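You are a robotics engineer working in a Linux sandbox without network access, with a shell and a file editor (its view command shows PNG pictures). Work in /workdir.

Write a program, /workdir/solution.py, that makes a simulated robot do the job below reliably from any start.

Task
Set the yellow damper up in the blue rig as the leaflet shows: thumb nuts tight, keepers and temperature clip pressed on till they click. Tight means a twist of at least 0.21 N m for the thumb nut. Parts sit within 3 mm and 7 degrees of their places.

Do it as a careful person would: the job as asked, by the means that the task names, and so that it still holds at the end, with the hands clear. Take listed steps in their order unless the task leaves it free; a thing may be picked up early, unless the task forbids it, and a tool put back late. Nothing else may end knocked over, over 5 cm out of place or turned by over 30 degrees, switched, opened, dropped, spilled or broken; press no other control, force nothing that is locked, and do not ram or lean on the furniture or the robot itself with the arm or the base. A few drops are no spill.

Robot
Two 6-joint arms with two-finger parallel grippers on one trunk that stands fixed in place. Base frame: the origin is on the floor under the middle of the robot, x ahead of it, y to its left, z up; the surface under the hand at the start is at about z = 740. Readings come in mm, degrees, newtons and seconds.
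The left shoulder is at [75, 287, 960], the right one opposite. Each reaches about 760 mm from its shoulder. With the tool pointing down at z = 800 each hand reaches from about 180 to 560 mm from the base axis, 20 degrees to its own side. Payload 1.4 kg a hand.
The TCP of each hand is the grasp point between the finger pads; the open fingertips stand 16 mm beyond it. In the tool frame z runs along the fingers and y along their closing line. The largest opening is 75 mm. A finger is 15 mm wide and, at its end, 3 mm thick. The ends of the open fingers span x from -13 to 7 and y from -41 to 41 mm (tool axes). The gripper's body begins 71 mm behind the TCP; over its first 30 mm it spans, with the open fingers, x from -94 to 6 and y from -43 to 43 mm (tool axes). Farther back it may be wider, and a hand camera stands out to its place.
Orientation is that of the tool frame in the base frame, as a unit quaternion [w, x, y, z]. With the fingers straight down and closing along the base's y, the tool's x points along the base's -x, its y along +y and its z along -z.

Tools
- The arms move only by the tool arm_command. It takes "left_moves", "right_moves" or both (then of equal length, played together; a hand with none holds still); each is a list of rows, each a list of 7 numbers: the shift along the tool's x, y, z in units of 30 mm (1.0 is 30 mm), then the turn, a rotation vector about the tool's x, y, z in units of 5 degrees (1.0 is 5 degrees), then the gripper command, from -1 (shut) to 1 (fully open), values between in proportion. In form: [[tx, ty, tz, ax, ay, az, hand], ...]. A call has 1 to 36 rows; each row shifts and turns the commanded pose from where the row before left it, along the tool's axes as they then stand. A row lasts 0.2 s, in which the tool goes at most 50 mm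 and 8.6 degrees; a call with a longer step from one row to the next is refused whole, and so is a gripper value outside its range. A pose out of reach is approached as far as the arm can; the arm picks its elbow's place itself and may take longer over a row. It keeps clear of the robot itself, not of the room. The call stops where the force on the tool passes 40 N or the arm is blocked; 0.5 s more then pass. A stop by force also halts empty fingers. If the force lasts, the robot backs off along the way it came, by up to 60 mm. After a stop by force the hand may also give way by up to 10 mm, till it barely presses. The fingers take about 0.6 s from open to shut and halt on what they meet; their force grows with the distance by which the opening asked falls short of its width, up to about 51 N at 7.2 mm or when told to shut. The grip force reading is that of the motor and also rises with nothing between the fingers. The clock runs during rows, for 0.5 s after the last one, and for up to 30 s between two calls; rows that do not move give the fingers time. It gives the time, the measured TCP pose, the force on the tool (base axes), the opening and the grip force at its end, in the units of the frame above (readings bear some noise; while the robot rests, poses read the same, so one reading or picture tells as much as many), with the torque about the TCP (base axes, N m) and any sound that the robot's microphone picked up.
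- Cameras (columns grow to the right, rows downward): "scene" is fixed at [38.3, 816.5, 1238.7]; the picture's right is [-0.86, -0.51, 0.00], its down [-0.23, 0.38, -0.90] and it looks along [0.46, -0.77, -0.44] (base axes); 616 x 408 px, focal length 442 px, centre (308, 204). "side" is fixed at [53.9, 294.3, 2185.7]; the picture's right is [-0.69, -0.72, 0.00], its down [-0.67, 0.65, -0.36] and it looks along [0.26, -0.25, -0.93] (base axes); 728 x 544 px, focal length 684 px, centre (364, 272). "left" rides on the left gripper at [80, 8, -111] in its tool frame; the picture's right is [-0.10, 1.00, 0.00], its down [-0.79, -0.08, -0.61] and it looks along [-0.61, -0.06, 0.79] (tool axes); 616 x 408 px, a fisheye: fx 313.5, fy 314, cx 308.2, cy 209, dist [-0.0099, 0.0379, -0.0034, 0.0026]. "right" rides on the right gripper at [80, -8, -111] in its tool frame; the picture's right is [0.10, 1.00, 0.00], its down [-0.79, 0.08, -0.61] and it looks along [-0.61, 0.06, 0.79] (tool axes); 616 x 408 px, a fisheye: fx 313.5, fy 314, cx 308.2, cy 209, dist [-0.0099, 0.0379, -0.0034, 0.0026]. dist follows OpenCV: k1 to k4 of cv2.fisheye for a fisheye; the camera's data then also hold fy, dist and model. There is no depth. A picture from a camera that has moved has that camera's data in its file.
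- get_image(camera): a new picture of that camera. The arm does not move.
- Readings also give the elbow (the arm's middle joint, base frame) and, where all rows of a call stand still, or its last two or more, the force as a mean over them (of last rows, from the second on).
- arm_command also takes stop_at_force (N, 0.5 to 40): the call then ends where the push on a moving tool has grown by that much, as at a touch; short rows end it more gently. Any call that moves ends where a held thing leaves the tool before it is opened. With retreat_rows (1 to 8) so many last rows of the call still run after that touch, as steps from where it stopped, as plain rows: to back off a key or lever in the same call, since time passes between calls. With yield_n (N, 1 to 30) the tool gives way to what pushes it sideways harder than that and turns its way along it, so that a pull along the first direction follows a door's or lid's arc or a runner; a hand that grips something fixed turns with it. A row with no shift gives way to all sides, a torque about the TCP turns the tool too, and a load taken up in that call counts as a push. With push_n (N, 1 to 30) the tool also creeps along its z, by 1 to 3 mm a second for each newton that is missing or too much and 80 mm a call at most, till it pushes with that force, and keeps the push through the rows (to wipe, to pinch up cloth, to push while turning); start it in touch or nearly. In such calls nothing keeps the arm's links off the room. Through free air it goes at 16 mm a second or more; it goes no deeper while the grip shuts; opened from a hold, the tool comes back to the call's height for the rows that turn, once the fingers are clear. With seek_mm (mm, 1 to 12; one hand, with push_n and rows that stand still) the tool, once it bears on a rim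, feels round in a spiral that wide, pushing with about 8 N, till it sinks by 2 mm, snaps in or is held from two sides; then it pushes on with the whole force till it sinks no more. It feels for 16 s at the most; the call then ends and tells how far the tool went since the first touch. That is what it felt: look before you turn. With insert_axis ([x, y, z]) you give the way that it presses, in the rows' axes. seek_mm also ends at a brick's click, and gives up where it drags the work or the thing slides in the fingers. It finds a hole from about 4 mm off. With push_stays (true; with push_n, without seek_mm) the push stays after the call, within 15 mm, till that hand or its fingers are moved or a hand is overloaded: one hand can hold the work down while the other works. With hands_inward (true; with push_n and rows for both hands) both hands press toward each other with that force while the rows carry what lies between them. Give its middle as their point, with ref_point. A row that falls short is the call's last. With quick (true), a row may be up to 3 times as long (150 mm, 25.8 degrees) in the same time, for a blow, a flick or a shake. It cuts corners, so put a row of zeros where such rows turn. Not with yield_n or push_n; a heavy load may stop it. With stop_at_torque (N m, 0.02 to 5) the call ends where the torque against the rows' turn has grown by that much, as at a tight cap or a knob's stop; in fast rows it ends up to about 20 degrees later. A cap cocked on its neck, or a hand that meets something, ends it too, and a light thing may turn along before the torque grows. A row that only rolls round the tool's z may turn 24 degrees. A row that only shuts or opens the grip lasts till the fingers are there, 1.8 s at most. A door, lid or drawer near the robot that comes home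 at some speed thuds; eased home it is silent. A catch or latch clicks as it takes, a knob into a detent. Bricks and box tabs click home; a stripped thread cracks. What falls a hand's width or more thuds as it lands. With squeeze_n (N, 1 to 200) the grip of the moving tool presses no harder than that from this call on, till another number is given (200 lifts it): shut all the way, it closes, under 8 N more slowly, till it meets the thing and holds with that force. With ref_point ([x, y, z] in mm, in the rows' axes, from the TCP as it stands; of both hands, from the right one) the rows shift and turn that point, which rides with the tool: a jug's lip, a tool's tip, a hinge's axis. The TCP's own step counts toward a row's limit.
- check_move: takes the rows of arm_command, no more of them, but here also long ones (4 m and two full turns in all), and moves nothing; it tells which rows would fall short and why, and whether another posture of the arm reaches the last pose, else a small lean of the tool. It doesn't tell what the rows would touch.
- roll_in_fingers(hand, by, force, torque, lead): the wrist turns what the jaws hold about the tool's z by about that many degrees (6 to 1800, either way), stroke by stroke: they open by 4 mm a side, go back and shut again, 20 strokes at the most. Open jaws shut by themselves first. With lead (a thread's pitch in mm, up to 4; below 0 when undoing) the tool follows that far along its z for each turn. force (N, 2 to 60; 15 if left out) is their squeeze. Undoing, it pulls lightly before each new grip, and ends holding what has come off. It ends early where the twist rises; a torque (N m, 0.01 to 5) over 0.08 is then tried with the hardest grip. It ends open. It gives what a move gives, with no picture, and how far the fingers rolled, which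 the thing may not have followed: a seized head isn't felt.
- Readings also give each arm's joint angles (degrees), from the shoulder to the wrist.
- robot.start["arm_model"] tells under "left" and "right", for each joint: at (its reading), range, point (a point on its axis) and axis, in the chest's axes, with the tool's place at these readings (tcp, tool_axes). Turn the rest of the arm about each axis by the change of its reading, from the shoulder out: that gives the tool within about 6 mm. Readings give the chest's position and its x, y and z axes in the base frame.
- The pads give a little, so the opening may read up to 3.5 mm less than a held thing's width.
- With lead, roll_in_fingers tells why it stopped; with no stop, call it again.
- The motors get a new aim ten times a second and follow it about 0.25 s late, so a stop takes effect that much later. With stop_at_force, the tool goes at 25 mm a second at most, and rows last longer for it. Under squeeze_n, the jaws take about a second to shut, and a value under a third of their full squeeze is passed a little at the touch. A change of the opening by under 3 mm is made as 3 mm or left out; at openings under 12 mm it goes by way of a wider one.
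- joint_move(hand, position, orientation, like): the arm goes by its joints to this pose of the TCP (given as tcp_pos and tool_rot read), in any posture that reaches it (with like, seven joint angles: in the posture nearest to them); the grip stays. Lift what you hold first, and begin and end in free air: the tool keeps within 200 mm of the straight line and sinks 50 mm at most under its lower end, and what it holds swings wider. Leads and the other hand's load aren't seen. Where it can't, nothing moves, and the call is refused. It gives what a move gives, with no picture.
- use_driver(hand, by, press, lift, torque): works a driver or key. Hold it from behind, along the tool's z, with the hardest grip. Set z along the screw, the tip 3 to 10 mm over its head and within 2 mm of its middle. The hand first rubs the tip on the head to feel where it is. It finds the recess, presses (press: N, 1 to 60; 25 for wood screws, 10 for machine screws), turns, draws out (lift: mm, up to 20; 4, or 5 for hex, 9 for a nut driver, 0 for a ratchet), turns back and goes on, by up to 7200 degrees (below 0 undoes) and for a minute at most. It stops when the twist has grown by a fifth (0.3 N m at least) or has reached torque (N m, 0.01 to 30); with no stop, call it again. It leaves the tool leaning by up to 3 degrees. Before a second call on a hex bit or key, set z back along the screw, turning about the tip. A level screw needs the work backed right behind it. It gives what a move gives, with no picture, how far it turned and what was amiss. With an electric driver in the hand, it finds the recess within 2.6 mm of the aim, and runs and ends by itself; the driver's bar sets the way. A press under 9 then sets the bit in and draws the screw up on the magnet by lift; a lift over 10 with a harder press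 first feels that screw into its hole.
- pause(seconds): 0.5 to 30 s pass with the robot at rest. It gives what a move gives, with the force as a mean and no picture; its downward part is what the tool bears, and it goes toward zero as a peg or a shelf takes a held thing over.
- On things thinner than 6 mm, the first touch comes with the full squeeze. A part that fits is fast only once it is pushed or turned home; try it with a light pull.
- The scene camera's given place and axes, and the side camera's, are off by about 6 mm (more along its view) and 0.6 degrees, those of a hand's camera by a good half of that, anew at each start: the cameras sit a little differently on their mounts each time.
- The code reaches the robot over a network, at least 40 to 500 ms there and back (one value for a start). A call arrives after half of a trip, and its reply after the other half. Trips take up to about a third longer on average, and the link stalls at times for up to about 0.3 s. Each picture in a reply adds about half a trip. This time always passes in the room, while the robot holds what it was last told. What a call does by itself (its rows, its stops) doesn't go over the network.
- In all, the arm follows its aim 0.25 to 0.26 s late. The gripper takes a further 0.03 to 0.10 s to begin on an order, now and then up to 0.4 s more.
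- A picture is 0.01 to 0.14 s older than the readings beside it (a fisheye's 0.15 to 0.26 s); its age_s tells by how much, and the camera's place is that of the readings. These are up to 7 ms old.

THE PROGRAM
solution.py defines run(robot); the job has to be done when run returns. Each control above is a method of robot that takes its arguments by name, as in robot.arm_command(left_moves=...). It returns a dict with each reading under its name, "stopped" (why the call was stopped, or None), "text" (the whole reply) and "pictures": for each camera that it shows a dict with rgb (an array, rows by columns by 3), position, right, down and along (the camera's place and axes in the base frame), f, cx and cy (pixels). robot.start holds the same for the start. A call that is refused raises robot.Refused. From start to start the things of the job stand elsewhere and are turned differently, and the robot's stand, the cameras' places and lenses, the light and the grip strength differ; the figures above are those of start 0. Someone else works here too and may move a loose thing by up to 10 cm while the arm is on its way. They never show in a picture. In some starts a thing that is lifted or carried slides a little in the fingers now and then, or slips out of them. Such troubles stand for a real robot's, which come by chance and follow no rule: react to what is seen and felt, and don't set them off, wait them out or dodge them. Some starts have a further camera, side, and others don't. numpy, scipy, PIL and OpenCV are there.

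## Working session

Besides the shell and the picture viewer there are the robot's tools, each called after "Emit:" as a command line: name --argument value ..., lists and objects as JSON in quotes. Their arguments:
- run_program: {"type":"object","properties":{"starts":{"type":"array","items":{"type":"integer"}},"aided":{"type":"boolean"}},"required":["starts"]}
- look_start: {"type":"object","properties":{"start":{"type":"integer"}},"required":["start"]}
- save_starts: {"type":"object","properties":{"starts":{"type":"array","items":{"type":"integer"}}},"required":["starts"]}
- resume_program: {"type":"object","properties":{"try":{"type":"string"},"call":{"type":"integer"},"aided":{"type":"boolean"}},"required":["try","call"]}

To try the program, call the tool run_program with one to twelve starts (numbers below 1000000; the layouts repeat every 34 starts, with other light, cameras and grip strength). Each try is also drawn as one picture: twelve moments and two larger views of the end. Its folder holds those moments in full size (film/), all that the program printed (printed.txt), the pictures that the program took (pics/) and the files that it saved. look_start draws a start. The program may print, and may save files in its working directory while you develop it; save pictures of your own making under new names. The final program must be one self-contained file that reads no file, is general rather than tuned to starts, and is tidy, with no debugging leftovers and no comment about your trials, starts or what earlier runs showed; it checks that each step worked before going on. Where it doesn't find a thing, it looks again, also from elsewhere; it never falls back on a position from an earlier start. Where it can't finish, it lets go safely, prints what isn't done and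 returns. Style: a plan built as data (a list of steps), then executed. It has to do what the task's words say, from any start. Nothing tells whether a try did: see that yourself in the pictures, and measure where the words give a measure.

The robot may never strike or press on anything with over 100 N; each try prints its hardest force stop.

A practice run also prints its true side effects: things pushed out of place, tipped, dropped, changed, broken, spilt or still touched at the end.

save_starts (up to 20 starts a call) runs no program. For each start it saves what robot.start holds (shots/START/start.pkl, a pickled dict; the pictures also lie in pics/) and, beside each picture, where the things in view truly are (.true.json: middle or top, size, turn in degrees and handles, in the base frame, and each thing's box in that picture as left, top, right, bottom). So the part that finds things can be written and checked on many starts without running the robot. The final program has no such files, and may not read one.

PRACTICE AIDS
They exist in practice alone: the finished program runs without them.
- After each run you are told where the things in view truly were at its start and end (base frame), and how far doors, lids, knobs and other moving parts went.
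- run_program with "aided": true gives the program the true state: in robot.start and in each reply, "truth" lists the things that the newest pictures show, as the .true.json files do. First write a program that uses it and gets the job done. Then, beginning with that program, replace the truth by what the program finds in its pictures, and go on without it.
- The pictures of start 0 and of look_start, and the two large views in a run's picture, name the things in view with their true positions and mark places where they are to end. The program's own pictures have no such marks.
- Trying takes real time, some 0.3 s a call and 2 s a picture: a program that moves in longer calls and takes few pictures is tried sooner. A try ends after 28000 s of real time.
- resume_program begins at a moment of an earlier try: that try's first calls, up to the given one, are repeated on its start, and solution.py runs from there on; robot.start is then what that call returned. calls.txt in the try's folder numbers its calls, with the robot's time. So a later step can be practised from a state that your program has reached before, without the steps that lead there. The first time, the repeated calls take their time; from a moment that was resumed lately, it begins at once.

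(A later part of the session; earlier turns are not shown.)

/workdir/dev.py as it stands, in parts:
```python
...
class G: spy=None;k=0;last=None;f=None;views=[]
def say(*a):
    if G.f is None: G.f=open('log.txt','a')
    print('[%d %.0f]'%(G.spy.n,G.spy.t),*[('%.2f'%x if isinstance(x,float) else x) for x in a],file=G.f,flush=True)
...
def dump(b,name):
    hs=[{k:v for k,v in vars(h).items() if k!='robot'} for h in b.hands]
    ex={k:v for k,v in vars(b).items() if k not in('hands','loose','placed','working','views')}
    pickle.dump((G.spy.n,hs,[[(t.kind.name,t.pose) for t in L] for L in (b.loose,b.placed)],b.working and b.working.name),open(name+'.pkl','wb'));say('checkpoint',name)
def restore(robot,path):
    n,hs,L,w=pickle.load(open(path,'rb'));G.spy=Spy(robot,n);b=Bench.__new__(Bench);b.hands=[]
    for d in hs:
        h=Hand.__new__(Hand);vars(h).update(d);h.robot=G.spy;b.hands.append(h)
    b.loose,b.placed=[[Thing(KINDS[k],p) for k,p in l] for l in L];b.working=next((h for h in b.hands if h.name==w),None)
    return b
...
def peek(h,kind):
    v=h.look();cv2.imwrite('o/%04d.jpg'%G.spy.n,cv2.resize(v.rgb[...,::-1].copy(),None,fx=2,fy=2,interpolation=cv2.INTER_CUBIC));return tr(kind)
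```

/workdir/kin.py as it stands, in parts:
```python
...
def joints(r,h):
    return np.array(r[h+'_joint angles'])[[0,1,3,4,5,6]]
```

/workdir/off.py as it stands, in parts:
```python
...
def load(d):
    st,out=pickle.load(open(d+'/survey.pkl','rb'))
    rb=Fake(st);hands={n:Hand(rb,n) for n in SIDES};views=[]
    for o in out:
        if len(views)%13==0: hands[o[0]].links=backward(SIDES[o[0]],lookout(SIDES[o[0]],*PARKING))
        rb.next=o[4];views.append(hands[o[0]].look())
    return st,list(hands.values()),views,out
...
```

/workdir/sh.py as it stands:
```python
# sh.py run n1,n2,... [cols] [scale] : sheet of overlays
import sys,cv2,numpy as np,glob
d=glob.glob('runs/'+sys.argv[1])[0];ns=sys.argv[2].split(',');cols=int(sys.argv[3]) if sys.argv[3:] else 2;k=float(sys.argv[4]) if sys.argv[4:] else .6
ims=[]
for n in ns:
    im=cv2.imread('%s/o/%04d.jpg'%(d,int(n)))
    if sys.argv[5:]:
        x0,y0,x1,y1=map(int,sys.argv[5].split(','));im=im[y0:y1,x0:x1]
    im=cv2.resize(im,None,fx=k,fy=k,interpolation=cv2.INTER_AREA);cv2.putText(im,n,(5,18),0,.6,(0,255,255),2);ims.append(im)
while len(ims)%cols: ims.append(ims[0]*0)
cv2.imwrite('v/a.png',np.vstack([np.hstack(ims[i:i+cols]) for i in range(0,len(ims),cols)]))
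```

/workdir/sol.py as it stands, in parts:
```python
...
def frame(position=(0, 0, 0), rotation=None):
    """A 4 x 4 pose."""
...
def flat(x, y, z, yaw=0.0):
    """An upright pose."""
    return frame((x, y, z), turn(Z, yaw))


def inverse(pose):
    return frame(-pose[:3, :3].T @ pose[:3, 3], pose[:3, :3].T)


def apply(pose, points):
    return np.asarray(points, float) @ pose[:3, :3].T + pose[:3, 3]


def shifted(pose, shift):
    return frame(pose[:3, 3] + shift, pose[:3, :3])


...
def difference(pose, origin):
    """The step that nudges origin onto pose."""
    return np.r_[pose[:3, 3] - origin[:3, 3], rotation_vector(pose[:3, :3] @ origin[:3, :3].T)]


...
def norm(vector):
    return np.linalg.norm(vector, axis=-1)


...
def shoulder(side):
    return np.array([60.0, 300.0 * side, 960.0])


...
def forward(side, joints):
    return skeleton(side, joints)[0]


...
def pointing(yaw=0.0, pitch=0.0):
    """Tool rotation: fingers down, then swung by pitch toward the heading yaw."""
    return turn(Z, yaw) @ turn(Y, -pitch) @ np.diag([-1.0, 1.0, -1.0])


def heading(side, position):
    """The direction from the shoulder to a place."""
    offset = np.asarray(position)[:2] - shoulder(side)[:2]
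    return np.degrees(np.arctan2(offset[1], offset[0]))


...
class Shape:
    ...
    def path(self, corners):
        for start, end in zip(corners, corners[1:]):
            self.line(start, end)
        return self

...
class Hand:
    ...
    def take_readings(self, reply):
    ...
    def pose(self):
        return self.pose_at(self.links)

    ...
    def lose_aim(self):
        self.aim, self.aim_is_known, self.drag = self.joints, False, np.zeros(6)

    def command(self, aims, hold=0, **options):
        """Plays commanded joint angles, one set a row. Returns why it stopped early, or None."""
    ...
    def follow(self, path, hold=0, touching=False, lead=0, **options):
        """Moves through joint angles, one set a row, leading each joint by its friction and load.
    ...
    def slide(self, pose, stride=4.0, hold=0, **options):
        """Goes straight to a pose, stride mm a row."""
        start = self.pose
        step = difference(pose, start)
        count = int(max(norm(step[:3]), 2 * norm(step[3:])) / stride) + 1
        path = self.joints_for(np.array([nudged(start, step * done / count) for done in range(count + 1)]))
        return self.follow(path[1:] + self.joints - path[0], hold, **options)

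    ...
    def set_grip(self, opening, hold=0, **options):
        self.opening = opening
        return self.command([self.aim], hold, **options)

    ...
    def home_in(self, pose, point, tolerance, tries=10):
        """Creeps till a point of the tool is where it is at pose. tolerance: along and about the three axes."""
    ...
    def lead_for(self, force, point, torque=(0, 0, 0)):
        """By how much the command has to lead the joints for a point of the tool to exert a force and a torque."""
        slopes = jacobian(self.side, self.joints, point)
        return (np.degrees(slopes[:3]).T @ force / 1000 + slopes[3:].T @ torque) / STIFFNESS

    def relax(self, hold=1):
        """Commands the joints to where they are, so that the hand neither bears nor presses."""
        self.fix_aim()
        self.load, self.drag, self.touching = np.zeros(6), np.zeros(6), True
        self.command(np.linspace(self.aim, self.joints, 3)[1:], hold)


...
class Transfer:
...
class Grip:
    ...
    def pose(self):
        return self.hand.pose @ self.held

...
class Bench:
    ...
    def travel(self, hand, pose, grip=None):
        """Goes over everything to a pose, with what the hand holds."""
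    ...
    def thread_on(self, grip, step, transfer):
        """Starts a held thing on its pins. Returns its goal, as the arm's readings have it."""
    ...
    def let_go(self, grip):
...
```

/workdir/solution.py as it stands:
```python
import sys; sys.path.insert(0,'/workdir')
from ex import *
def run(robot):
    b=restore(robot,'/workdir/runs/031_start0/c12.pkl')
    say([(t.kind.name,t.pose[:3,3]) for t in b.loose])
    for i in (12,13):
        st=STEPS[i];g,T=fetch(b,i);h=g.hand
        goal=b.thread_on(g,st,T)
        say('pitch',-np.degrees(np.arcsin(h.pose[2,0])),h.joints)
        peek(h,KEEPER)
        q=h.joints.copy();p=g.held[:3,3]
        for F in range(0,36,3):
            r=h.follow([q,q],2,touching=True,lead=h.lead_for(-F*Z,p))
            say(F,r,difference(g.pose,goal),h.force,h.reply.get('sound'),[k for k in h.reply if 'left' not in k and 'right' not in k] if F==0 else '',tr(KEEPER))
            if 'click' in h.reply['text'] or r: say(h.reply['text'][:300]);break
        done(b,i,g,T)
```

View /workdir/v/a.png

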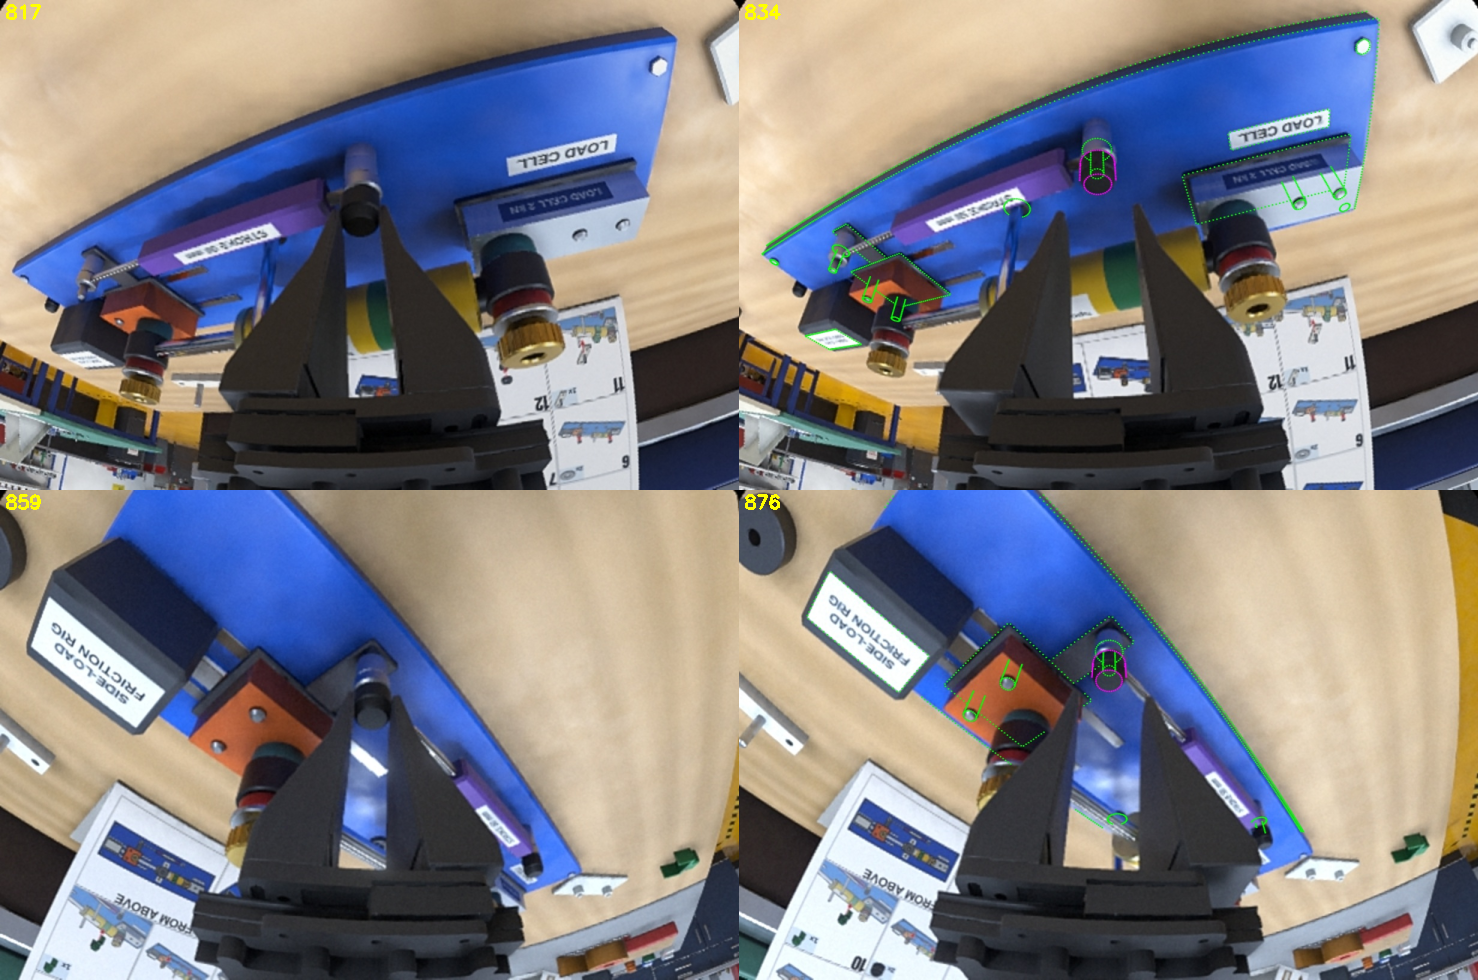

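```bash
cd /workdir; grep -h -i "blocked\|stopped" runs/*/calls.log | grep -v "torque grew" | cut -c1-420 | head -12; grep -l -i blocked runs/*/calls.log; cat lp.py | head -40
```

```text
145 arm_command 367.3 left [237.6, 157.2, 833.5] F[-0.8, -3.1, 1.8] T[0.04, 0.08, -0.01] w74.9 {'left_moves': 36} the left forearm leant on something, up to 36 N | stops so far: 1 | stopped in row 4 (left hand): the arm was blocked; the commanded pose is now the measured one
130 arm_command 254.6 left [516.1, 445.3, 753.9] F[-0.7, 0.7, 5.9] T[0.0, -0.03, -0.04] w0.0 {'left_moves': 6} stops so far: 1 | stopped in row 6 (left hand): the arm was blocked (hand on something outside); the commanded pose is now the measured one
404 arm_command 670.2 right [541.9, -119.3, 888.4] F[-0.2, -0.5, -0.9] T[-0.03, 0.03, 0.02] w75.0 {'right_moves': 6} stops so far: 1 | stopped in row 6 (right hand): the arm was blocked; the commanded pose is now the measured one
406 arm_command 674.4 right [568.7, -108.3, 894.7] F[-8.6, -2.8, -2.9] T[0.11, -0.22, 0.05] w75.0 {'right_moves': 6} stops so far: 2 | stopped in row 6 (right hand): the arm was blocked; the commanded pose is now the measured one
407 arm_command 675.6 right [541.9, -118.6, 850.4] F[-10.9, -4.0, -2.4] T[0.05, -0.07, 0.02] w75.0 {'right_moves': 6} stops so far: 3 | stopped in row 4 (right hand): the arm was blocked; the commanded pose is now the measured one
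410 arm_command 680.2 right [519.9, -126.9, 803.0] F[3.6, 2.2, -0.5] T[-0.01, 0.03, -0.04] w75.0 {'right_moves': 3} stops so far: 4 | stopped in row 3 (right hand): the arm was blocked; the commanded pose is now the measured one
runs/017_start3/calls.log
runs/019_start0/calls.log
runs/027_start0/calls.log
from off import *
KINDS={k.name:k for k in vars(sol).values() if isinstance(k,Kind)}
def loadraw(d):
    d=glob.glob('runs/'+d)[0];st,raw,T=pickle.load(open(d+'/raw.pkl','rb'));rb=Fake(st);hands={n:Hand(rb,n) for n in SIDES};views=[];prev={}
    for name,q,drag,rgb in raw:
        h=hands[name];h.joints=q;h.links=q-sol.PLAY*np.sign(drag)*(np.abs(drag)>.5);p=dict(st['pictures'][name],rgb=rgb)
        v=View(p,h.pose@h.mount);v.hand,v.links=h,h.links;v.q=q;v.drag=drag;h.hide_fingers(v);views.append(v)
    return list(hands.values()),views
def loadc(d):
    hands,views=loadraw(d);_,hs,L,w=pickle.load(open(glob.glob('runs/'+d)[0]+'/c0.pkl','rb'))
    for h,x in zip(hands,hs):
        for k in('base','offsets','sag','mount','wood'): setattr(h,k,x[k])
    for v in views: v.pose=v.hand.pose_at(v.links)@v.hand.mount;v.hand.hide_fingers(v)
    return hands,views,[Thing(KINDS[k],p) for k,p in L[0]]
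def mosaic(views,z=8,cell=1.0,area=TOP):
    P=cells(area,z,cell);best=np.zeros(P.shape[:2]);im=np.zeros(P.shape[:2]+(3,),np.uint8)
    for v in views:
        px=v.project(P);t=v.pose[:3,3]-P;w=t[...,2]/norm(t)**3*sample(v.free,px,cv2.INTER_NEAREST)
        m=w>best;im[m]=sample(v.rgb,px)[m];best[m]=w[m]
    return np.ascontiguousarray(im[::-1,::-1,::-1])
def origin(hands):
    o=-np.mean([apply(h.base,shoulder(h.side))[:2]-shoulder(h.side)[:2] for h in hands],0)
    return np.round((o-(15,27.8))/50)*50+(15,27.8)
def crop(v,p,bodies=(),k=4,r=120,others=()):
    im=draw(v,bodies,k,others=others) if bodies else cv2.resize(v.rgb[...,::-1].copy(),None,fx=k,fy=k,interpolation=cv2.INTER_CUBIC)
    c=(v.project(np.array(p,float))*k).astype(int);c=np.clip(c,0,(im.shape[1],im.shape[0]));im=cv2.copyMakeBorder(im,r,r,r,r,0);return im[c[1]:c[1]+2*r,c[0]:c[0]+2*r]
```

```bash
cd /workdir; cat runs/019_start0/solution.py | head -40; cat runs/019_start0/log.txt | cut -c1-260 | tail -32; python - <<'E'
import json,glob,pickle
for s in range(34):
    t=json.load(open(f'/workdir/shots/{s}/pics/000_scene.true.json'))
    print(s,[k for k in t if k!='things' and k!='time_s'],end=';')
E
cat pl.py
```

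```text
import sys; sys.path.insert(0,'/workdir')
from ex import *
def run(robot):
    b=restore(robot,'/workdir/runs/018_start0/c0.pkl');h=b.hands[0];R=G.spy;out=[]
    def rd(r): return dict(p=r['left_tcp_pos'],r=r['left_tool_rot'],q=r['left_joint angles'],F=r['left_ft_force'],T=r['left_wrist_torque'],t=r['time_s'])
    for place in [(25,400,930,0,10),(25,400,930,80,10),(25,400,930,-80,10),(0,560,920,0,40),(10,300,930,60,0),(10,300,930,-60,0)]:
        h.swing(backward(1,lookout(1,*place)));rs=[rd(h.reply)]
        for i in range(4): r=R.pause(seconds=0.5);rs.append(rd(r))
        h.take_readings(r)
        p=R.get_image(camera='left')['pictures']['left'];p.pop('rgb');out.append((rs,p))
    pickle.dump(out,open('A.pkl','wb'))
    K=np.array([80,80,80,10,10,10.]);out=[]
    b.working=h;h.opening=0
    for pitch,spot in ((10,(-50,520)),(32,(10,470))):
        P=frame((*spot,0),pointing(heading(1,apply(inverse(h.base),(*spot,0))),pitch))@frame((0,0,-18))
        b.travel(h,shifted(P,25*Z));h.slide(shifted(P,3*Z));h.home_in(shifted(P,3*Z),FINGER_END);h.slide(shifted(P,-4*Z),1,2,touching=True)
        q0=h.joints.copy();a0=h.aim.copy();J=np.degrees(jacobian(1,q0,(0,0,18))[:3])/1000
        for F in (0,4,8,12,16,20,25,30,15,0):
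            a=q0+np.degrees(J.T@(0,0,-F)/K)
            s=h.command(list(np.linspace(h.aim,a,4)[1:]),3)
            say(pitch,F,s,'aim-q',a-h.joints,'q-q0',h.joints-q0,'F',h.force,'T',h.torque,'tip',apply(h.pose,(0,0,18)));out.append((q0,a,h.joints,h.force,h.torque))
            if s: h.fix_aim();break
        h.slide(shifted(P,40*Z))
    pickle.dump(out,open('B.pkl','wb'))
[104 209] 10 0 None aim-q [-0.15  0.11 -0.07  0.03 -0.08 -0.  ] q-q0 [ 0.15 -0.11  0.07 -0.03  0.08  0.  ] F [-1.3 -0.9  0.7] T [ 0.02 -0.04 -0.01] tip [-49.89 519.48  -0.23]
[105 210] 10 4 None aim-q [-0.17  1.3   0.53 -0.04  0.   -0.03] q-q0 [ 0.17 -0.06  0.1  -0.02  0.08  0.01] F [-1.  -0.5  3.9] T [-0.01  0.    0.01] tip [-49.99 519.43  -0.3 ]
[106 212] 10 8 None aim-q [-0.12  2.45  1.14 -0.03  0.06 -0.14] q-q0 [ 0.12  0.02  0.12 -0.08  0.09  0.1 ] F [0.3 0.8 8.1] T [ 0.02  0.06 -0.01] tip [-49.96 519.45  -0.52]
[107 214] 10 12 None aim-q [-0.09  3.65  1.7  -0.04  0.13 -0.16] q-q0 [ 0.09  0.05  0.19 -0.14  0.1   0.1 ] F [ 2.3  1.8 12.9] T [-0.05  0.05  0.  ] tip [-50.26 519.3   -1.03]
[108 216] 10 16 None aim-q [-0.04  4.81  2.33 -0.11  0.22 -0.08] q-q0 [ 0.04  0.13  0.19 -0.12  0.08  0.  ] F [ 0.1  0.5 15. ] T [-0.01  0.03 -0.04] tip [-50.55 519.16  -1.64]
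[109 218] 10 20 None aim-q [-0.09  5.97  2.96 -0.18  0.22 -0.21] q-q0 [ 0.09  0.2   0.19 -0.11  0.17  0.11] F [ 0.6  0.4 19.4] T [-0.02  0.04 -0.03] tip [-50.79 519.06  -2.14]
[110 220] 10 25 None aim-q [-0.04  7.48  3.66 -0.23  0.29 -0.23] q-q0 [ 0.04  0.23  0.28 -0.13  0.18  0.1 ] F [ 0.8  0.1 23.1] T [0.   0.02 0.01] tip [-51.46 518.79  -2.75]
[111 221] 10 30 None aim-q [-0.09  8.99  4.09 -0.28  0.37 -0.15] q-q0 [ 0.09  0.27  0.64 -0.15  0.21 -0.  ] F [ 0.8  0.9 27.6] T [-0.03  0.04  0.05] tip [-53.68 517.79  -4.39]
[112 223] 10 15 None aim-q [-0.02  4.52  2.18 -0.1   0.2  -0.08] q-q0 [ 0.02  0.1   0.19 -0.11  0.09  0.  ] F [-1.3 -0.2 14.7] T [ 0.04 -0.02  0.  ] tip [-51.4 518.9  -2.8]
[113 225] 10 0 None aim-q [-0.11  0.12 -0.08  0.01 -0.1  -0.  ] q-q0 [ 0.11 -0.12  0.08 -0.01  0.1   0.  ] F [-1.6 -0.6  1.4] T [0.07 0.   0.01] tip [-49.99 519.59  -0.68]
[124 243] 32 0 None aim-q [ 0.12  0.17 -0.09 -0.01 -0.11  0.1 ] q-q0 [-0.12 -0.17  0.09  0.01  0.11 -0.1 ] F [-1.8 -1.   2.1] T [ 0.06 -0.03 -0.03] tip [  9.66 470.66   1.49]
[125 245] 32 4 None aim-q [ 0.08  1.46  0.69  2.08 -0.11 -0.02] q-q0 [-0.08 -0.11  0.13  0.12  0.19  0.  ] F [0.3 0.8 3.4] T [0.02 0.02 0.  ] tip [  8.91 470.71   1.13]
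[126 247] 32 8 None aim-q [ 0.13  2.73  1.5   4.24 -0.05 -0.02] q-q0 [-0.13 -0.04  0.14  0.16  0.21 -0.  ] F [1.2 0.3 6.9] T [ 0.01 -0.03 -0.01] tip [  8.68 470.7    1.03]
[127 249] 32 12 None aim-q [ 0.09  4.01  2.27  6.4   0.04 -0.04] q-q0 [-0.09  0.02  0.18  0.2   0.2   0.  ] F [ 0.4  0.2 11.3] T [-0.02 -0.04 -0.02] tip [  8.06 470.5    0.35]
[128 250] 32 16 None aim-q [ 0.08  5.29  3.05  8.19  0.03 -0.06] q-q0 [-0.08  0.08  0.22  0.62  0.29  0.  ] F [ 0.8  0.9 15.2] T [ 0.04 -0.06  0.03] tip [  5.84 470.05  -1.05]
[129 252] 32 20 None aim-q [ 0.13  6.55  3.55 10.37  0.09 -0.06] q-q0 [-0.13  0.17  0.53  0.63  0.31 -0.  ] F [ 0.1  0.6 18.3] T [ 0.04 -0.06  0.  ] tip [  3.31 469.3   -3.33]
[130 255] 32 25 stopped in row 6 (left hand): the arm was blocked (hand on something outside); the commanded pose is now the measured one aim-q [ 0.1   8.5   4.91 13.76  0.2   0.02] q-q0 [-0.1  -0.1   0.19 -0.01  0.3  -0.1 ] F [-0.7  0.7  5.9] T [ 0.   -0.03 -
0 [];1 [];2 [];3 [];4 [];5 [];6 [];7 [];8 [];9 [];10 [];11 [];12 [];13 [];14 [];15 [];16 [];17 [];18 [];19 [];20 [];21 [];22 [];23 [];24 [];25 [];26 [];27 [];28 [];29 [];30 [];31 [];32 [];33 [];from off import *
import sol
KINDS={k.name:k for k in vars(sol).values() if isinstance(k,Kind)}
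t=time.time()
for k in KINDS.values():
    if k.holds: print(k.name,grasps_of(k).poses.shape[:2],end='; ')
print(time.time()-t)
F=pickle.load(open('v/found.pkl','rb'))
for d in sorted(glob.glob('runs/008*')):
    s=int(d.split('start')[1])
    if sys.argv[1:] and str(s) not in sys.argv[1:]: continue
    hands,views=loadcal(d)
    b=Bench.__new__(Bench);b.hands=hands;b.placed=[];b.loose=[Thing(KINDS[k],p) for k,p in F[s]]
    st=[t for t in b.loose if t.kind is STAND][0];b.loose+=[Thing(WASHER,st.pose@flat(0,y,19)) for y in(-30,30)]
    print('START',s)
    for step in STEPS:
        th=max([t for t in b.loose if t.kind is step.kind],key=lambda t:t.pose[1,3]);txt=''
        for i in range(4):
            t=time.time();T=plan_transfer(hands,th,step,Terrain(b.bodies(th)))
            if T is None:
                te=Terrain(b.bodies(th));g=grasps_of(th.kind);txt+=' NONE'
                for p in (th.pose,step.goal):
                    for h in hands:
                        tl=p@g.poses;k=(tl[...,2,2]<-.36)&(abs(tl[...,2,1])<.45);w=np.broadcast_to(g.widths,k.shape)[k];tl=tl[k];q=h.joints_for(tl)
                        a=slack(q)>3;a2=a&(slack(h.joints_for(tl+(frame(20*Z)-frame())))>1);a3=a2&(trunk_gap(forward(h.side,q))>8);a4=a3&(te.headroom(carried(tl,HOUSING),11)>3);a5=a4&(te.headroom(carried(tl,finger_points(w)),0)>1.2)
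                        txt+=' r%.0f %s'%(norm((apply(inverse(h.base),p[:3,3])-shoulder(h.side))[:2]),[int(x.sum()) for x in(a,a2,a3,a4,a5)])
                break
            tool=th.pose@T.grasp;txt+=' | %s c%.0f p%.0f r%.0f w%.0f %.1fs'%(T.hand.name[0],T.cost,-np.degrees(np.arcsin(tool[2,0])),np.degrees(np.arcsin(tool[2,1])),T.width,time.time()-t)
            th.pose=T.target
            if T.final: break
        print('  %-16s'%step.kind.name,txt);th.pose=step.goal;b.loose.remove(th);b.placed.append(th)
```

```bash
cd /workdir; cat > solution.py <<'E'
import sys; sys.path.insert(0,'/workdir')
from ex import *
def run(robot):
    b=restore(robot,'/workdir/runs/032_start0/c14.pkl');h=b.hands[1];R=G.spy
    h.opening=0;tip=np.array([3.,0,17.5])
    def at(spot,pitch): return frame(spot,pointing(heading(-1,apply(inverse(h.base),spot)),pitch))@frame(-tip)
    def goto(P):
        b.travel(h,shifted(P,25*Z));h.slide(shifted(P,3*Z));h.home_in(shifted(P,3*Z),tip,(.7,.7,1.5,2,2,2));h.dip(tip,apply(P,tip)[2]-4)
    for pitch,spot in ((27,(105,-400,0)),(10,(-40,-400,0))):
        P=at(spot,pitch);goto(P);q=h.joints.copy();say('r',norm((apply(inverse(h.base),spot)-shoulder(-1))[:2]),q)
        for F in (10,18,22,25,28,31,34,37,40,43):
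            a0=h.aim
            s=h.follow([q,q],2,touching=True,lead=h.lead_for(-F*Z,tip))
            say(pitch,F,s,'lead',h.aim-h.joints,difference(forward(-1,h.aim),forward(-1,h.joints)),'F',h.force,'tip',apply(h.pose,tip))
            if s: break
        h.relax();h.slide(shifted(P,20*Z))
    P=at((105,-400,0),27);goto(P)
    for k in range(2):
        r=R.arm_command(right_moves=[[0]*6+[-1]]*15,push_n=30,insert_axis=(h.pose[:3,:3].T@-Z).tolist(),push_stays=True);h.take_readings(r)
        say('push_n',r['stopped'],h.force,apply(h.pose,tip),r['text'][:200])
    h.lose_aim();h.relax();h.slide(shifted(P,20*Z))
    P=at((-66,-108,57.5),10);goto(P);q=h.joints.copy();peek(h,KEEPER)
    for F in (10,20,25,28,31,34,37,40,43):
        s=h.follow([q,q],2,touching=True,lead=h.lead_for(-F*Z,tip))
        say(F,s,'lead',h.aim-h.joints,'F',h.force,'tip',apply(h.pose,tip),'heard' in h.reply['text'],h.reply.get('heard'))
        if s or 'heard' in h.reply['text']: break
    h.relax();h.slide(shifted(P,30*Z));dump(b,'c14')
E
```

```text
(no output)
```

Emit:
resume_program --try "032_start0" --call 876 --aided true

```text
start 0: the program ran to its end; ended at 1688 s after 77 calls; force stops 0; side effects: none; picture: runs/033_start0/film.png
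truly, at the start (base frame, mm): load cell middle [594.0, 312.0, 775.0], turned -65.0 degrees; crosshead block middle [373.0, -368.0, 775.0], turned 142.0 degrees; test damper middle [298.0, -68.0, 758.0], turned -89.0 degrees; eye spacer middle [378.0, 448.0, 746.0], turned 140.0 degrees; eye bush middle [646.0, 138.0, 753.0], turned 30.0 degrees; eye washer middle [413.0, 335.0, 760.0], turned -57.0 degrees; load weight middle [560.0, -331.0, 747.0], turned 106.0 degrees; eye spacer middle [398.0, -213.0, 746.0], turned -94.0 degrees; eye bush middle [413.0, -89.0, 753.0], turned -24.0 degrees; eye washer middle [446.0, 285.0, 760.0], turned -57.0 degrees; load weight middle [468.0, -519.0, 747.0], turned 161.0 degrees; stroke sensor middle [350.0, -67.0, 748.0], turned -88.0 degrees; load saddle middle [723.0, -280.0, 762.0], turned 171.0 degrees; thumb nut middle [474.0, 434.0, 748.0], turned 126.0 degrees; sensor keeper middle [339.0, 119.0, 747.0], turned -66.0 degrees; thumb nut middle [629.0, -270.0, 748.0], turned 53.0 degrees
truly, at the end (base frame, mm): load cell middle [514.0, 156.0, 795.0], turned -92.0 degrees; crosshead block middle [514.0, -138.0, 795.0], turned -90.0 degrees; test damper middle [513.0, 0.0, 802.0], turned -90.0 degrees; eye spacer middle [513.0, 125.0, 786.0], turned 80.0 degrees; eye bush middle [513.0, 125.0, 806.0], turned -2.0 degrees; eye washer middle [513.0, 125.0, 821.0], turned -176.0 degrees; load weight middle [560.0, -331.0, 747.0], turned 106.0 degrees; eye spacer middle [514.0, -125.0, 786.0], turned -92.0 degrees; eye bush middle [514.0, -125.0, 806.0], turned -33.0 degrees; eye washer middle [514.0, -126.0, 821.0], turned -155.0 degrees; load weight middle [468.0, -519.0, 747.0], turned 161.0 degrees; stroke sensor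 middle [449.0, -30.0, 778.0], turned -90.0 degrees; load saddle middle [723.0, -280.0, 762.0], turned 171.0 degrees; thumb nut middle [514.0, 125.0, 831.0], turned -163.0 degrees; sensor keeper middle [449.0, 70.0, 790.0], turned -21.0 degrees; thumb nut middle [514.0, -125.0, 831.0], turned 148.0 degrees
```

```bash
cd /workdir; cut -c1-330 runs/033_start0/log.txt
```

```text
[886 1582] r 589.76 [-11.86  71.42  44.89  40.88  90.99   0.3 ]
[887 1583] 27 10 None lead [-0.3   5.69  1.61  2.54 -0.57 -0.22] [-42.94   7.72 -61.25   2.52   9.54   0.08] F [-5.7  2.  13.3] tip [ 102.44 -400.2    -2.64]
[888 1585] 27 18 None lead [-0.23  7.98  3.21  3.65 -0.12 -0.19] [-67.87  12.51 -86.8    3.16  14.5   -0.01] F [-5.9  2.3 20.5] tip [ 101.82 -400.11   -2.22]
[889 1586] 27 22 None lead [-0.12  7.08  4.51  4.87  0.35 -0.16] [-76.27  13.84 -83.52   3.03  16.18  -0.05] F [-2.3  0.7 19.8] tip [  99.8  -399.86   -3.19]
[890 1588] 27 25 None lead [-0.05  9.73  3.07  5.91  0.59 -0.23] [-85.83  15.59 -99.24   3.23  18.44   0.05] F [-5.1  0.2 22.8] tip [  99.53 -399.76   -3.6 ]
[891 1589] 27 28 stopped in row 3 (right hand): the arm was blocked (hand on something outside); the commanded pose is now the measured one lead [0. 0. 0. 0. 0. 0.] [0. 0. 0. 0. 0. 0.] F [ 4.  -2.4  4.7] tip [ 104.01 -400.7    -1.57]
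[900 1603] r 448.86 [-15.67  52.43  80.41  41.99  90.69   0.  ]
[901 1604] 10 10 None lead [-0.47  4.46  1.56 -1.63 -0.63 -0.55] [-20.52   3.73 -36.77   1.78   4.06   0.11] F [ 0.   1.5 14.4] tip [ -42.83 -399.66   -1.97]
[902 1606] 10 18 None lead [-0.27  6.72  2.09 -2.81 -0.26 -0.5 ] [-28.56   6.51 -54.15   1.87   5.7    0.24] F [-3.6  1.4 21.2] tip [ -42.88 -399.84   -1.97]
[903 1607] 10 22 None lead [-0.06  7.88  2.21 -3.42  0.1  -0.45] [-32.02   7.95 -62.57   1.7    6.46   0.39] F [-2.6  1.1 25.9] tip [ -42.91 -399.81   -1.99]
[904 1609] 10 25 None lead [ 0.06  8.26  2.86 -4.76  0.48 -0.42] [-32.71   7.85 -67.95   1.25   6.26   0.47] F [-4.2  1.2 28.8] tip [ -43.23 -399.72   -2.36]
[905 1610] 10 28 None lead [-0.05  6.69  4.13 -4.84  0.33 -0.38] [-34.11   7.85 -60.82   1.28   5.86   0.33] F [-1.3  0.1 26. ] tip [ -44.61 -399.32   -3.51]
[906 1612] 10 31 None lead [-0.31  7.74  3.95 -4.85  0.29 -0.35] [-38.1    7.44 -66.84   1.59   6.66   0.04] F [-1.1  0.9 28.7] tip [ -46.1  -398.91   -4.03]
[907 1613] 10 34 None lead [-0.09  8.52  3.64 -5.89  0.48 -0.31] [-35.71   7.73 -72.17   1.25   6.17   0.21] F [-4.8  2.1 30. ] tip [ -45.32 -399.11   -6.81]
[908 1614] 10 37 None lead [-0.02  8.78  4.85 -6.44  0.36 -0.27] [-43.1   10.64 -76.58   1.59   7.03   0.25] F [-1.3  0.3 33.5] tip [ -48.54 -398.2    -8.59]
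[909 1616] 10 40 None lead [-0.16  9.45  3.97 -7.17  0.2  -0.23] [-37.27   8.57 -79.99   1.5    6.08   0.07] F [-5.6  1.  33.6] tip [ -45.86 -398.96   -7.03]
[910 1617] 10 43 stopped in row 4 (right hand): the arm was blocked (hand on something outside); the commanded pose is now the measured one lead [0. 0. 0. 0. 0. 0.] [0. 0. 0. 0. 0. 0.] F [0.9 0.8 5.2] tip [ -43.08 -399.71   -3.11]
[922 1638] push_n None [-17.4   3.8  29.6] [ 102.69 -400.04   -3.42] time_s: 1638.5
left_tcp_pos: [175.0, 549.8, 960.5]
left_tool_rot: [-0.002, -0.537, 0.843, -0.005]
left_ft_force: [-0.3, -0.6, 0.3]
left_mean force: [0.1, -0.22, 0.02]
left_wrist_torque: [0.02, -0.02, 
[923 1641] push_n stopped in row 10 (right hand): the arm was blocked (hand on something outside); the commanded pose is now the measured one [ 1.  -0.1  4.8] [ 104.68 -400.51   -0.53] time_s: 1641.0
left_tcp_pos: [175.0, 549.8, 960.5]
left_tool_rot: [-0.002, -0.537, 0.843, -0.005]
left_ft_force: [0.2, 0.5, 0.7]
left_mean force: [0.0, -0.01, 0.1]
left_wrist_torque: [-0.02, -0.02, -0
[943 1673] 10 None lead [ 0.22  4.09  1.28 -1.62  0.5  -0.44] F [-0.9 -1.6 12.1] tip [ -65.65 -107.9    56.77] False None
[944 1675] 20 None lead [ 0.17  6.41  2.48 -3.58  0.23 -0.36] F [-3.8 -1.3 21.6] tip [ -67.27 -108.29   55.33] False None
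[945 1676] 25 None lead [ 0.04  5.68  3.24 -4.   -0.04 -0.3 ] F [-0.3  0.1 22.1] tip [ -67.97 -108.61   54.65] False None
[946 1678] 28 None lead [-0.09  6.33  2.29 -4.33 -0.25 -0.25] F [-4.  -2.1 20.6] tip [ -67.08 -108.08   55.32] False None
[947 1679] 31 None lead [-0.09  7.14  2.8  -4.96 -0.31 -0.21] F [-4.4 -1.7 25.1] tip [ -67.19 -108.13   55.1 ] False None
[948 1680] 34 None lead [ 0.08  7.96  3.4  -5.44 -0.03 -0.19] F [-4.4 -2.6 27.9] tip [ -67.36 -108.05   54.88] False None
[949 1682] 37 None lead [-0.07  8.5   3.54 -5.9  -0.2  -0.15] F [-2.9 -0.9 29.3] tip [ -69.52 -108.99   51.57] False None
[950 1683] 40 None lead [-0.04  9.13  3.72 -6.98 -0.3  -0.13] F [-3.6 -1.8 31.6] tip [ -69.97 -109.18   50.48] False None
[951 1685] 43 None lead [-0.02  9.98  3.92 -7.54 -0.4  -0.1 ] F [-3.5 -2.2 34.4] tip [ -71.07 -109.66   49.69] False None
[953 1688] checkpoint c14
```

```bash
cd /workdir; grep -n heard runs/03*/calls.log runs/02*/calls.log| cut -c1-300; tail -22 runs/033_start0/calls.log | cut -c1-200; ls runs/033_start0/o runs/033_start0/film; python sh.py 033_start0 942 1 1
```

```text
runs/032_start0/calls.log:44:829 arm_command 1489.6 left [443.4, 73.2, 801.5] F[-1.2, 1.4, 24.7] T[-0.05, -0.11, -0.02] w14.8 {'left_moves': 4} heard: snap
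931 arm_command 1655.7 right [449.4, -136.6, 813.8] F[4.3, 1.2, -0.4] T[0.01, 0.05, -0.02] w0.0 {'right_moves': 5} stops so far: 3
932 arm_command 1657.4 right [447.6, -137.5, 816.0] F[2.1, 0.4, -0.9] T[0.05, -0.02, 0.04] w0.0 {'right_moves': 5} stops so far: 3
933 arm_command 1659.0 right [451.2, -135.8, 820.3] F[3.0, 0.2, -0.7] T[0.05, 0.03, -0.02] w0.0 {'right_moves': 5} stops so far: 3
934 arm_command 1660.7 right [451.2, -135.2, 819.0] F[-0.6, -0.3, 0.5] T[0.02, 0.03, -0.02] w0.0 {'right_moves': 5} stops so far: 3
935 arm_command 1662.3 right [450.5, -135.2, 816.5] F[1.3, 0.0, 0.9] T[0.01, 0.04, -0.03] w0.0 {'right_moves': 5} stops so far: 3
936 arm_command 1664.0 right [446.6, -137.1, 814.9] F[-1.1, -0.9, 0.8] T[0.05, 0.0, -0.03] w0.0 {'right_moves': 5} stops so far: 3
937 arm_command 1665.6 right [447.3, -136.8, 814.7] F[2.0, 1.1, -0.6] T[0.02, 0.06, 0.0] w0.0 {'right_moves': 5} stops so far: 3
938 arm_command 1667.3 right [449.3, -135.7, 816.4] F[2.5, 1.4, -0.9] T[0.02, 0.0, 0.01] w0.0 {'right_moves': 5} stops so far: 3
939 arm_command 1669.1 right [449.9, -136.2, 813.4] F[-1.1, 0.2, 3.7] T[0.02, 0.01, 0.0] w0.0 {'right_moves': 6} stops so far: 3
940 arm_command 1670.4 right [449.9, -136.1, 813.3] F[-2.7, -1.7, 4.0] T[0.04, 0.0, -0.03] w0.0 {'right_moves': 3} stops so far: 3
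941 pause 1671.5 right [450.0, -136.1, 813.3] F[-2.6, -1.6, 4.1] T[0.03, 0.0, 0.02] w0.0 {'seconds': 0.5} stops so far: 3
943 arm_command 1673.1 right [449.3, -136.4, 812.8] F[-0.9, -1.6, 12.1] T[0.01, 0.06, -0.03] w0.0 {'right_moves': 4} stops so far: 3
944 arm_command 1674.6 right [448.1, -136.6, 811.9] F[-3.8, -1.3, 21.6] T[0.08, -0.05, 0.0] w0.0 {'right_moves': 4} stops so far: 3
945 arm_command 1676.0 right [447.8, -136.8, 811.8] F[-0.3, 0.1, 22.1] T[0.06, 0.0, 0.0] w0.0 {'right_moves': 4} stops so far: 3
946 arm_command 1677.6 right [448.2, -136.4, 811.8] F[-4.0, -2.1, 20.6] T[0.04, -0.07, 0.01] w0.0 {'right_moves': 4} stops so far: 3
947 arm_command 1679.0 right [448.5, -137.4, 811.6] F[-4.4, -1.7, 25.1] T[0.05, -0.03, 0.01] w0.0 {'right_moves': 4} stops so far: 3
948 arm_command 1680.5 right [447.8, -136.4, 811.3] F[-4.4, -2.6, 27.9] T[0.07, -0.04, -0.02] w0.0 {'right_moves': 4} stops so far: 3
949 arm_command 1681.9 right [445.7, -138.0, 808.0] F[-2.9, -0.9, 29.3] T[0.08, 0.0, 0.02] w0.0 {'right_moves': 4} stops so far: 3
950 arm_command 1683.4 right [445.3, -138.2, 807.0] F[-3.6, -1.8, 31.6] T[0.02, -0.04, -0.03] w0.0 {'right_moves': 4} stops so far: 3
951 arm_command 1684.9 right [444.5, -138.4, 806.3] F[-3.5, -2.2, 34.4] T[0.05, -0.09, -0.03] w0.0 {'right_moves': 4} stops so far: 3
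952 arm_command 1686.1 right [449.0, -136.2, 813.3] F[1.7, 0.6, 5.7] T[-0.02, -0.02, -0.01] w0.0 {'right_moves': 3} stops so far: 3
953 arm_command 1688.4 right [449.8, -135.7, 842.6] F[-0.8, 1.1, -0.6] T[-0.03, -0.06, -0.02] w0.0 {'right_moves': 8} stops so far: 3
runs/033_start0/film:
00_1411s.png
01_1411s.png
02_1487s.png
03_1487s.png
04_1487s.png
05_1569s.png
06_1569s.png
07_1652s.png
08_1652s.png
09_1652s.png
10_1688s.png
11_1688s.pngls: cannot access 'runs/033_start0/o': No such file or directory
[ WARN:0@0.006] global loadsave.cpp:275 findDecoder imread_('runs/033_start0/o/0942.jpg'): can't open/read file: check file path/integrity
Traceback (most recent call last):
  File "/workdir/sh.py", line 9, in <module>
    im=cv2.resize(im,None,fx=k,fy=k,interpolation=cv2.INTER_AREA);cv2.putText(im,n,(5,18),0,.6,(0,255,255),2);ims.append(im)
cv2.error: OpenCV(4.12.0) /io/opencv/modules/imgproc/src/resize.cpp:4208: error: (-215:Assertion failed) !ssize.empty() in function 'resize'
```

View /workdir/v/a.png

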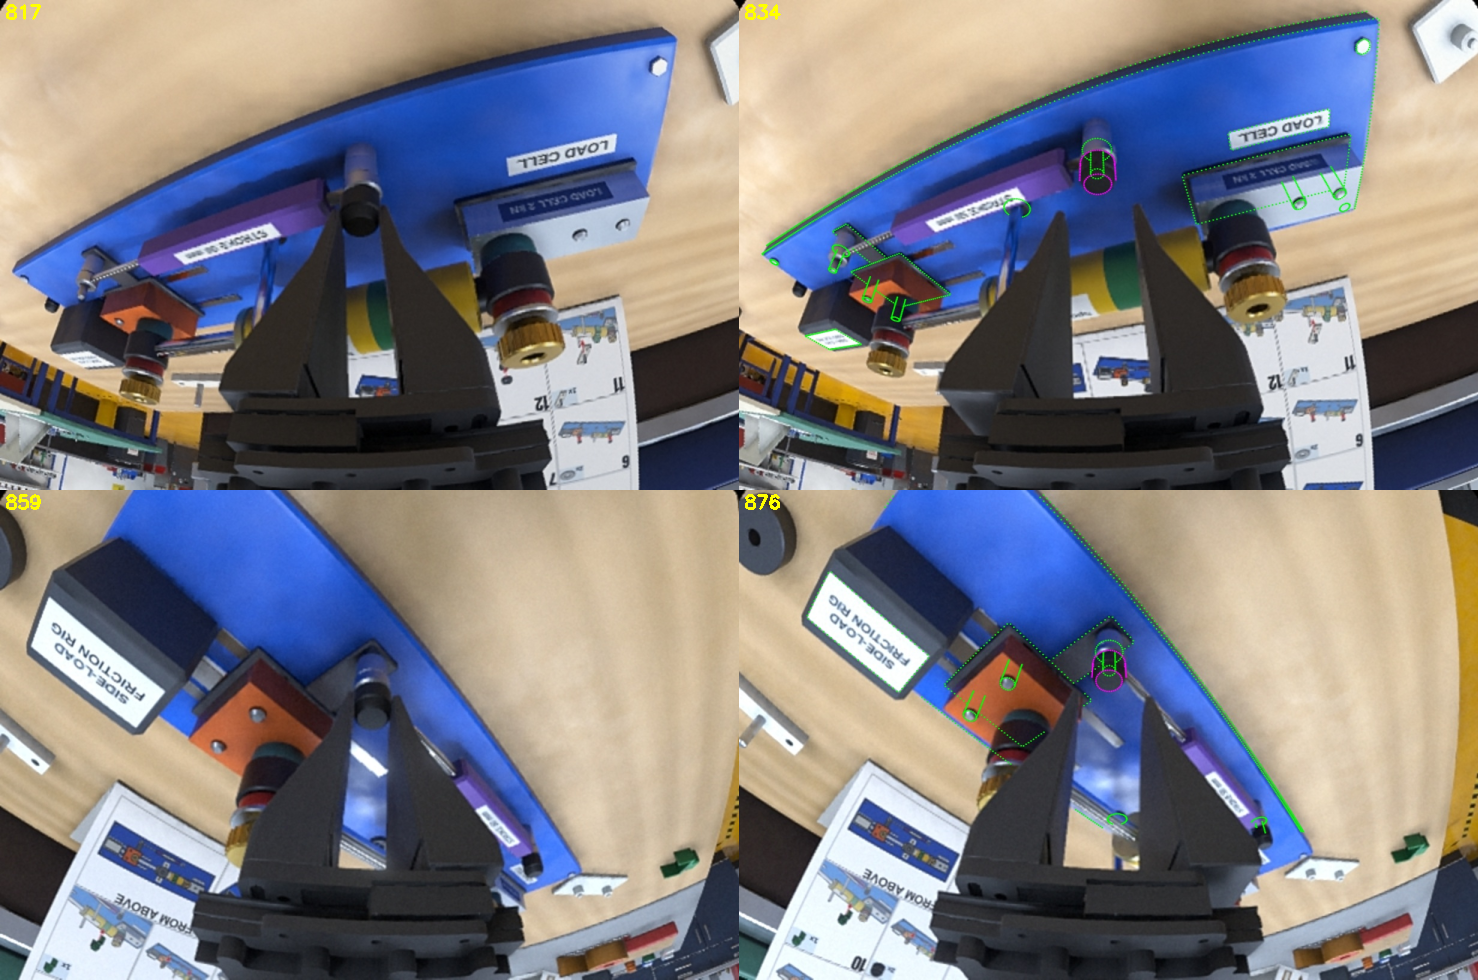

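```bash
cd /workdir; sed -i "s/^    v=h.look();cv2.imwrite/    os.makedirs('o',exist_ok=True);v=h.look();cv2.imwrite/" dev.py; ls runs/033_start0/pics runs/032_start0/pics | head -50; python - <<'E'
import cv2,glob,numpy as np
a=cv2.imread(sorted(glob.glob('/workdir/runs/033_start0/pics/*right.png'))[-1])
o=[cv2.resize(a[120:240,250:400],None,fx=4,fy=4,interpolation=cv2.INTER_CUBIC)]
for f,(x,y) in (('0834',(598,275)),('0876',(615,290))):
    im=cv2.imread(f'/workdir/runs/032_start0/o/{f}.jpg');o.append(cv2.resize(im[y-120:y+120,x-100:x+100],None,fx=2,fy=2,interpolation=cv2.INTER_CUBIC))
cv2.imwrite('/workdir/v/a.png',np.hstack(o))
E
```

```text
runs/032_start0/pics:
846_right.json
846_right.png
853_left.json
853_left.png
862_left.json
862_left.png
866_left.json
866_left.png
879_left.json
879_left.png
884_left.json
884_left.png
901_left.json
901_left.png
907_right.json
907_right.png
916_right.json
916_right.png
919_right.json
919_right.png
927_right.json
927_right.png
944_right.json
944_right.png

runs/033_start0/pics:
1013_right.json
1013_right.png
945_right.json
945_right.png
```

View /workdir/v/a.png

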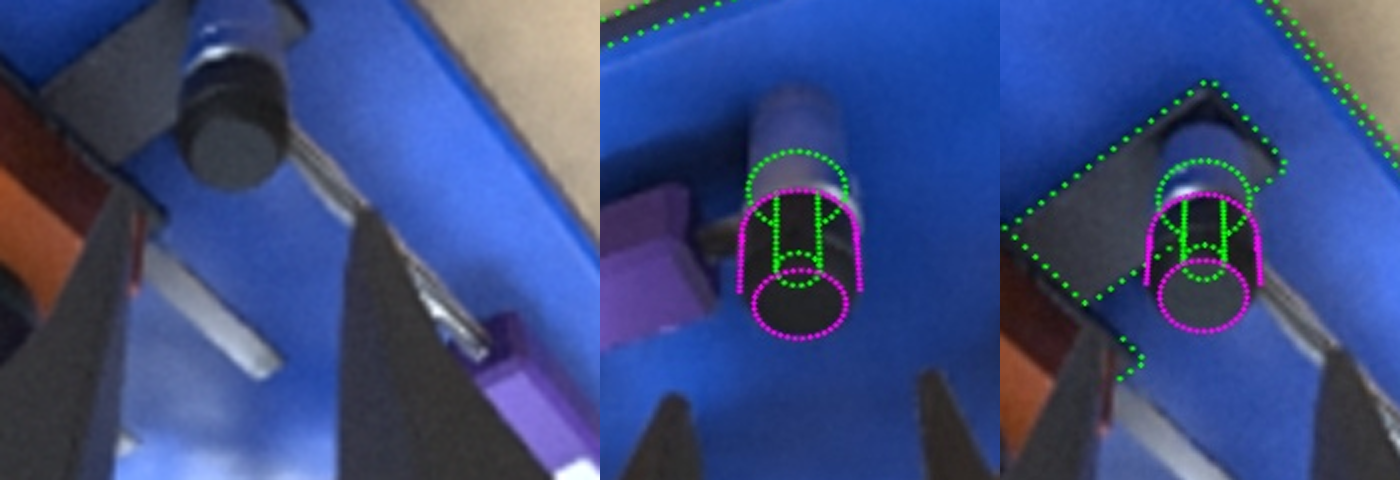

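```bash
cd /workdir; python - <<'E'
import cv2,glob,numpy as np
a=cv2.imread('/workdir/runs/033_start0/pics/1013_right.png')
cv2.imwrite('/workdir/v/a.png',cv2.resize(a[100:240,220:400],None,fx=4,fy=4,interpolation=cv2.INTER_CUBIC))
E
tail -12 runs/033_start0/calls.txt | cut -c1-200; grep -n -i "snap\|heard" runs/03[123]_start0/calls.txt | cut -c1-200; cat runs/033_start0/printed.txt | head; cat runs/033_start0/pics/1013_right.json | head -c 600
```

```text
942 1671.6 s get_image
943 1673.1 s arm_command
944 1674.6 s arm_command
945 1676.0 s arm_command
946 1677.6 s arm_command
947 1679.0 s arm_command
948 1680.5 s arm_command
949 1681.9 s arm_command
950 1683.4 s arm_command
951 1684.9 s arm_command
952 1686.1 s arm_command
953 1688.4 s arm_command
{"position": [367.4, -175.9, 916.6], "right": [-0.4781, 0.8777, -0.0334], "down": [0.6295, 0.369, 0.6838], "along": [0.6125, 0.306, -0.7289], "f": 313.5, "cx": 308.2, "cy": 209.0, "fy": 314.0, "dist": [-0.0099, 0.0379, -0.0034, 0.0026], "model": "fisheye", "age_s": 0.18}
```

View /workdir/v/a.png

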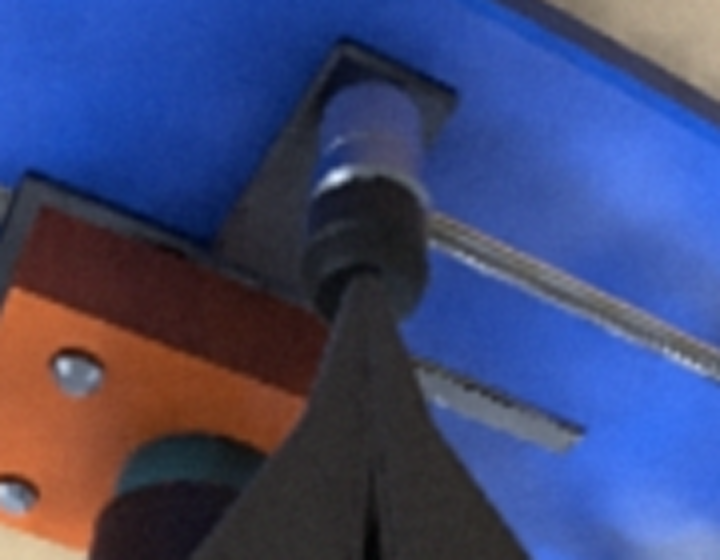

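```bash
cd /workdir; cat > solution.py <<'E'
import sys; sys.path.insert(0,'/workdir')
from ex import *
def run(robot):
    b=restore(robot,'/workdir/runs/033_start0/c14.pkl');h=b.hands[1];R=G.spy
    th=b.placed[-1];st=STEPS[13];th.pose=flat(-66,-108,42.5)
    P=frame((-66,-108,42.5+12),pointing(heading(-1,apply(inverse(h.base),(-66,-108,0)))+20,10))@frame(-FINGER_END)
    T=Transfer(h,inverse(th.pose)@P,16,th.pose,True,0,0)
    h.opening=26;b.travel(h,shifted(P,20*Z));h.slide(P,hold=1);h.home_in(P,FINGER_END,(.8,.8,1,2,2,2));h.set_grip(0,1)
    g=Grip(h,th,inverse(h.pose)@th.pose,h.width);q=h.joints.copy();p=g.held[:3,3];peek(h,KEEPER)
    for F in (2,4,6,8):
        h.touching=True;h.load*=0;h.drag*=0;h.command([q+h.lead_for(F*Z,p)]*2,2);say('pull',F,g.pose[:3,3],h.force)
        if g.pose[2,3]>48: break
    peek(h,KEEPER)
    if g.pose[2,3]>48:
        b.thread_on(g,st,Transfer(h,None,16,st.goal,True,0,0));q=h.joints.copy()
    for F in (10,20,26,30,34,38,42,46,50):
        s=h.command([q+h.lead_for(-F*Z,p)]*2,2)
        say(F,s,'lead',h.aim-h.joints,'F',h.force,'tip',g.pose[:3,3],'heard' in h.reply['text'],h.reply.get('heard'))
        if s or 'heard' in h.reply['text']: say(h.reply['text'],list(h.reply));break
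    h.relax();peek(h,KEEPER);b.let_go(g);th.pose=flat(-66,-108,42);dump(b,'c14')
E
```

```text
(no output)
```

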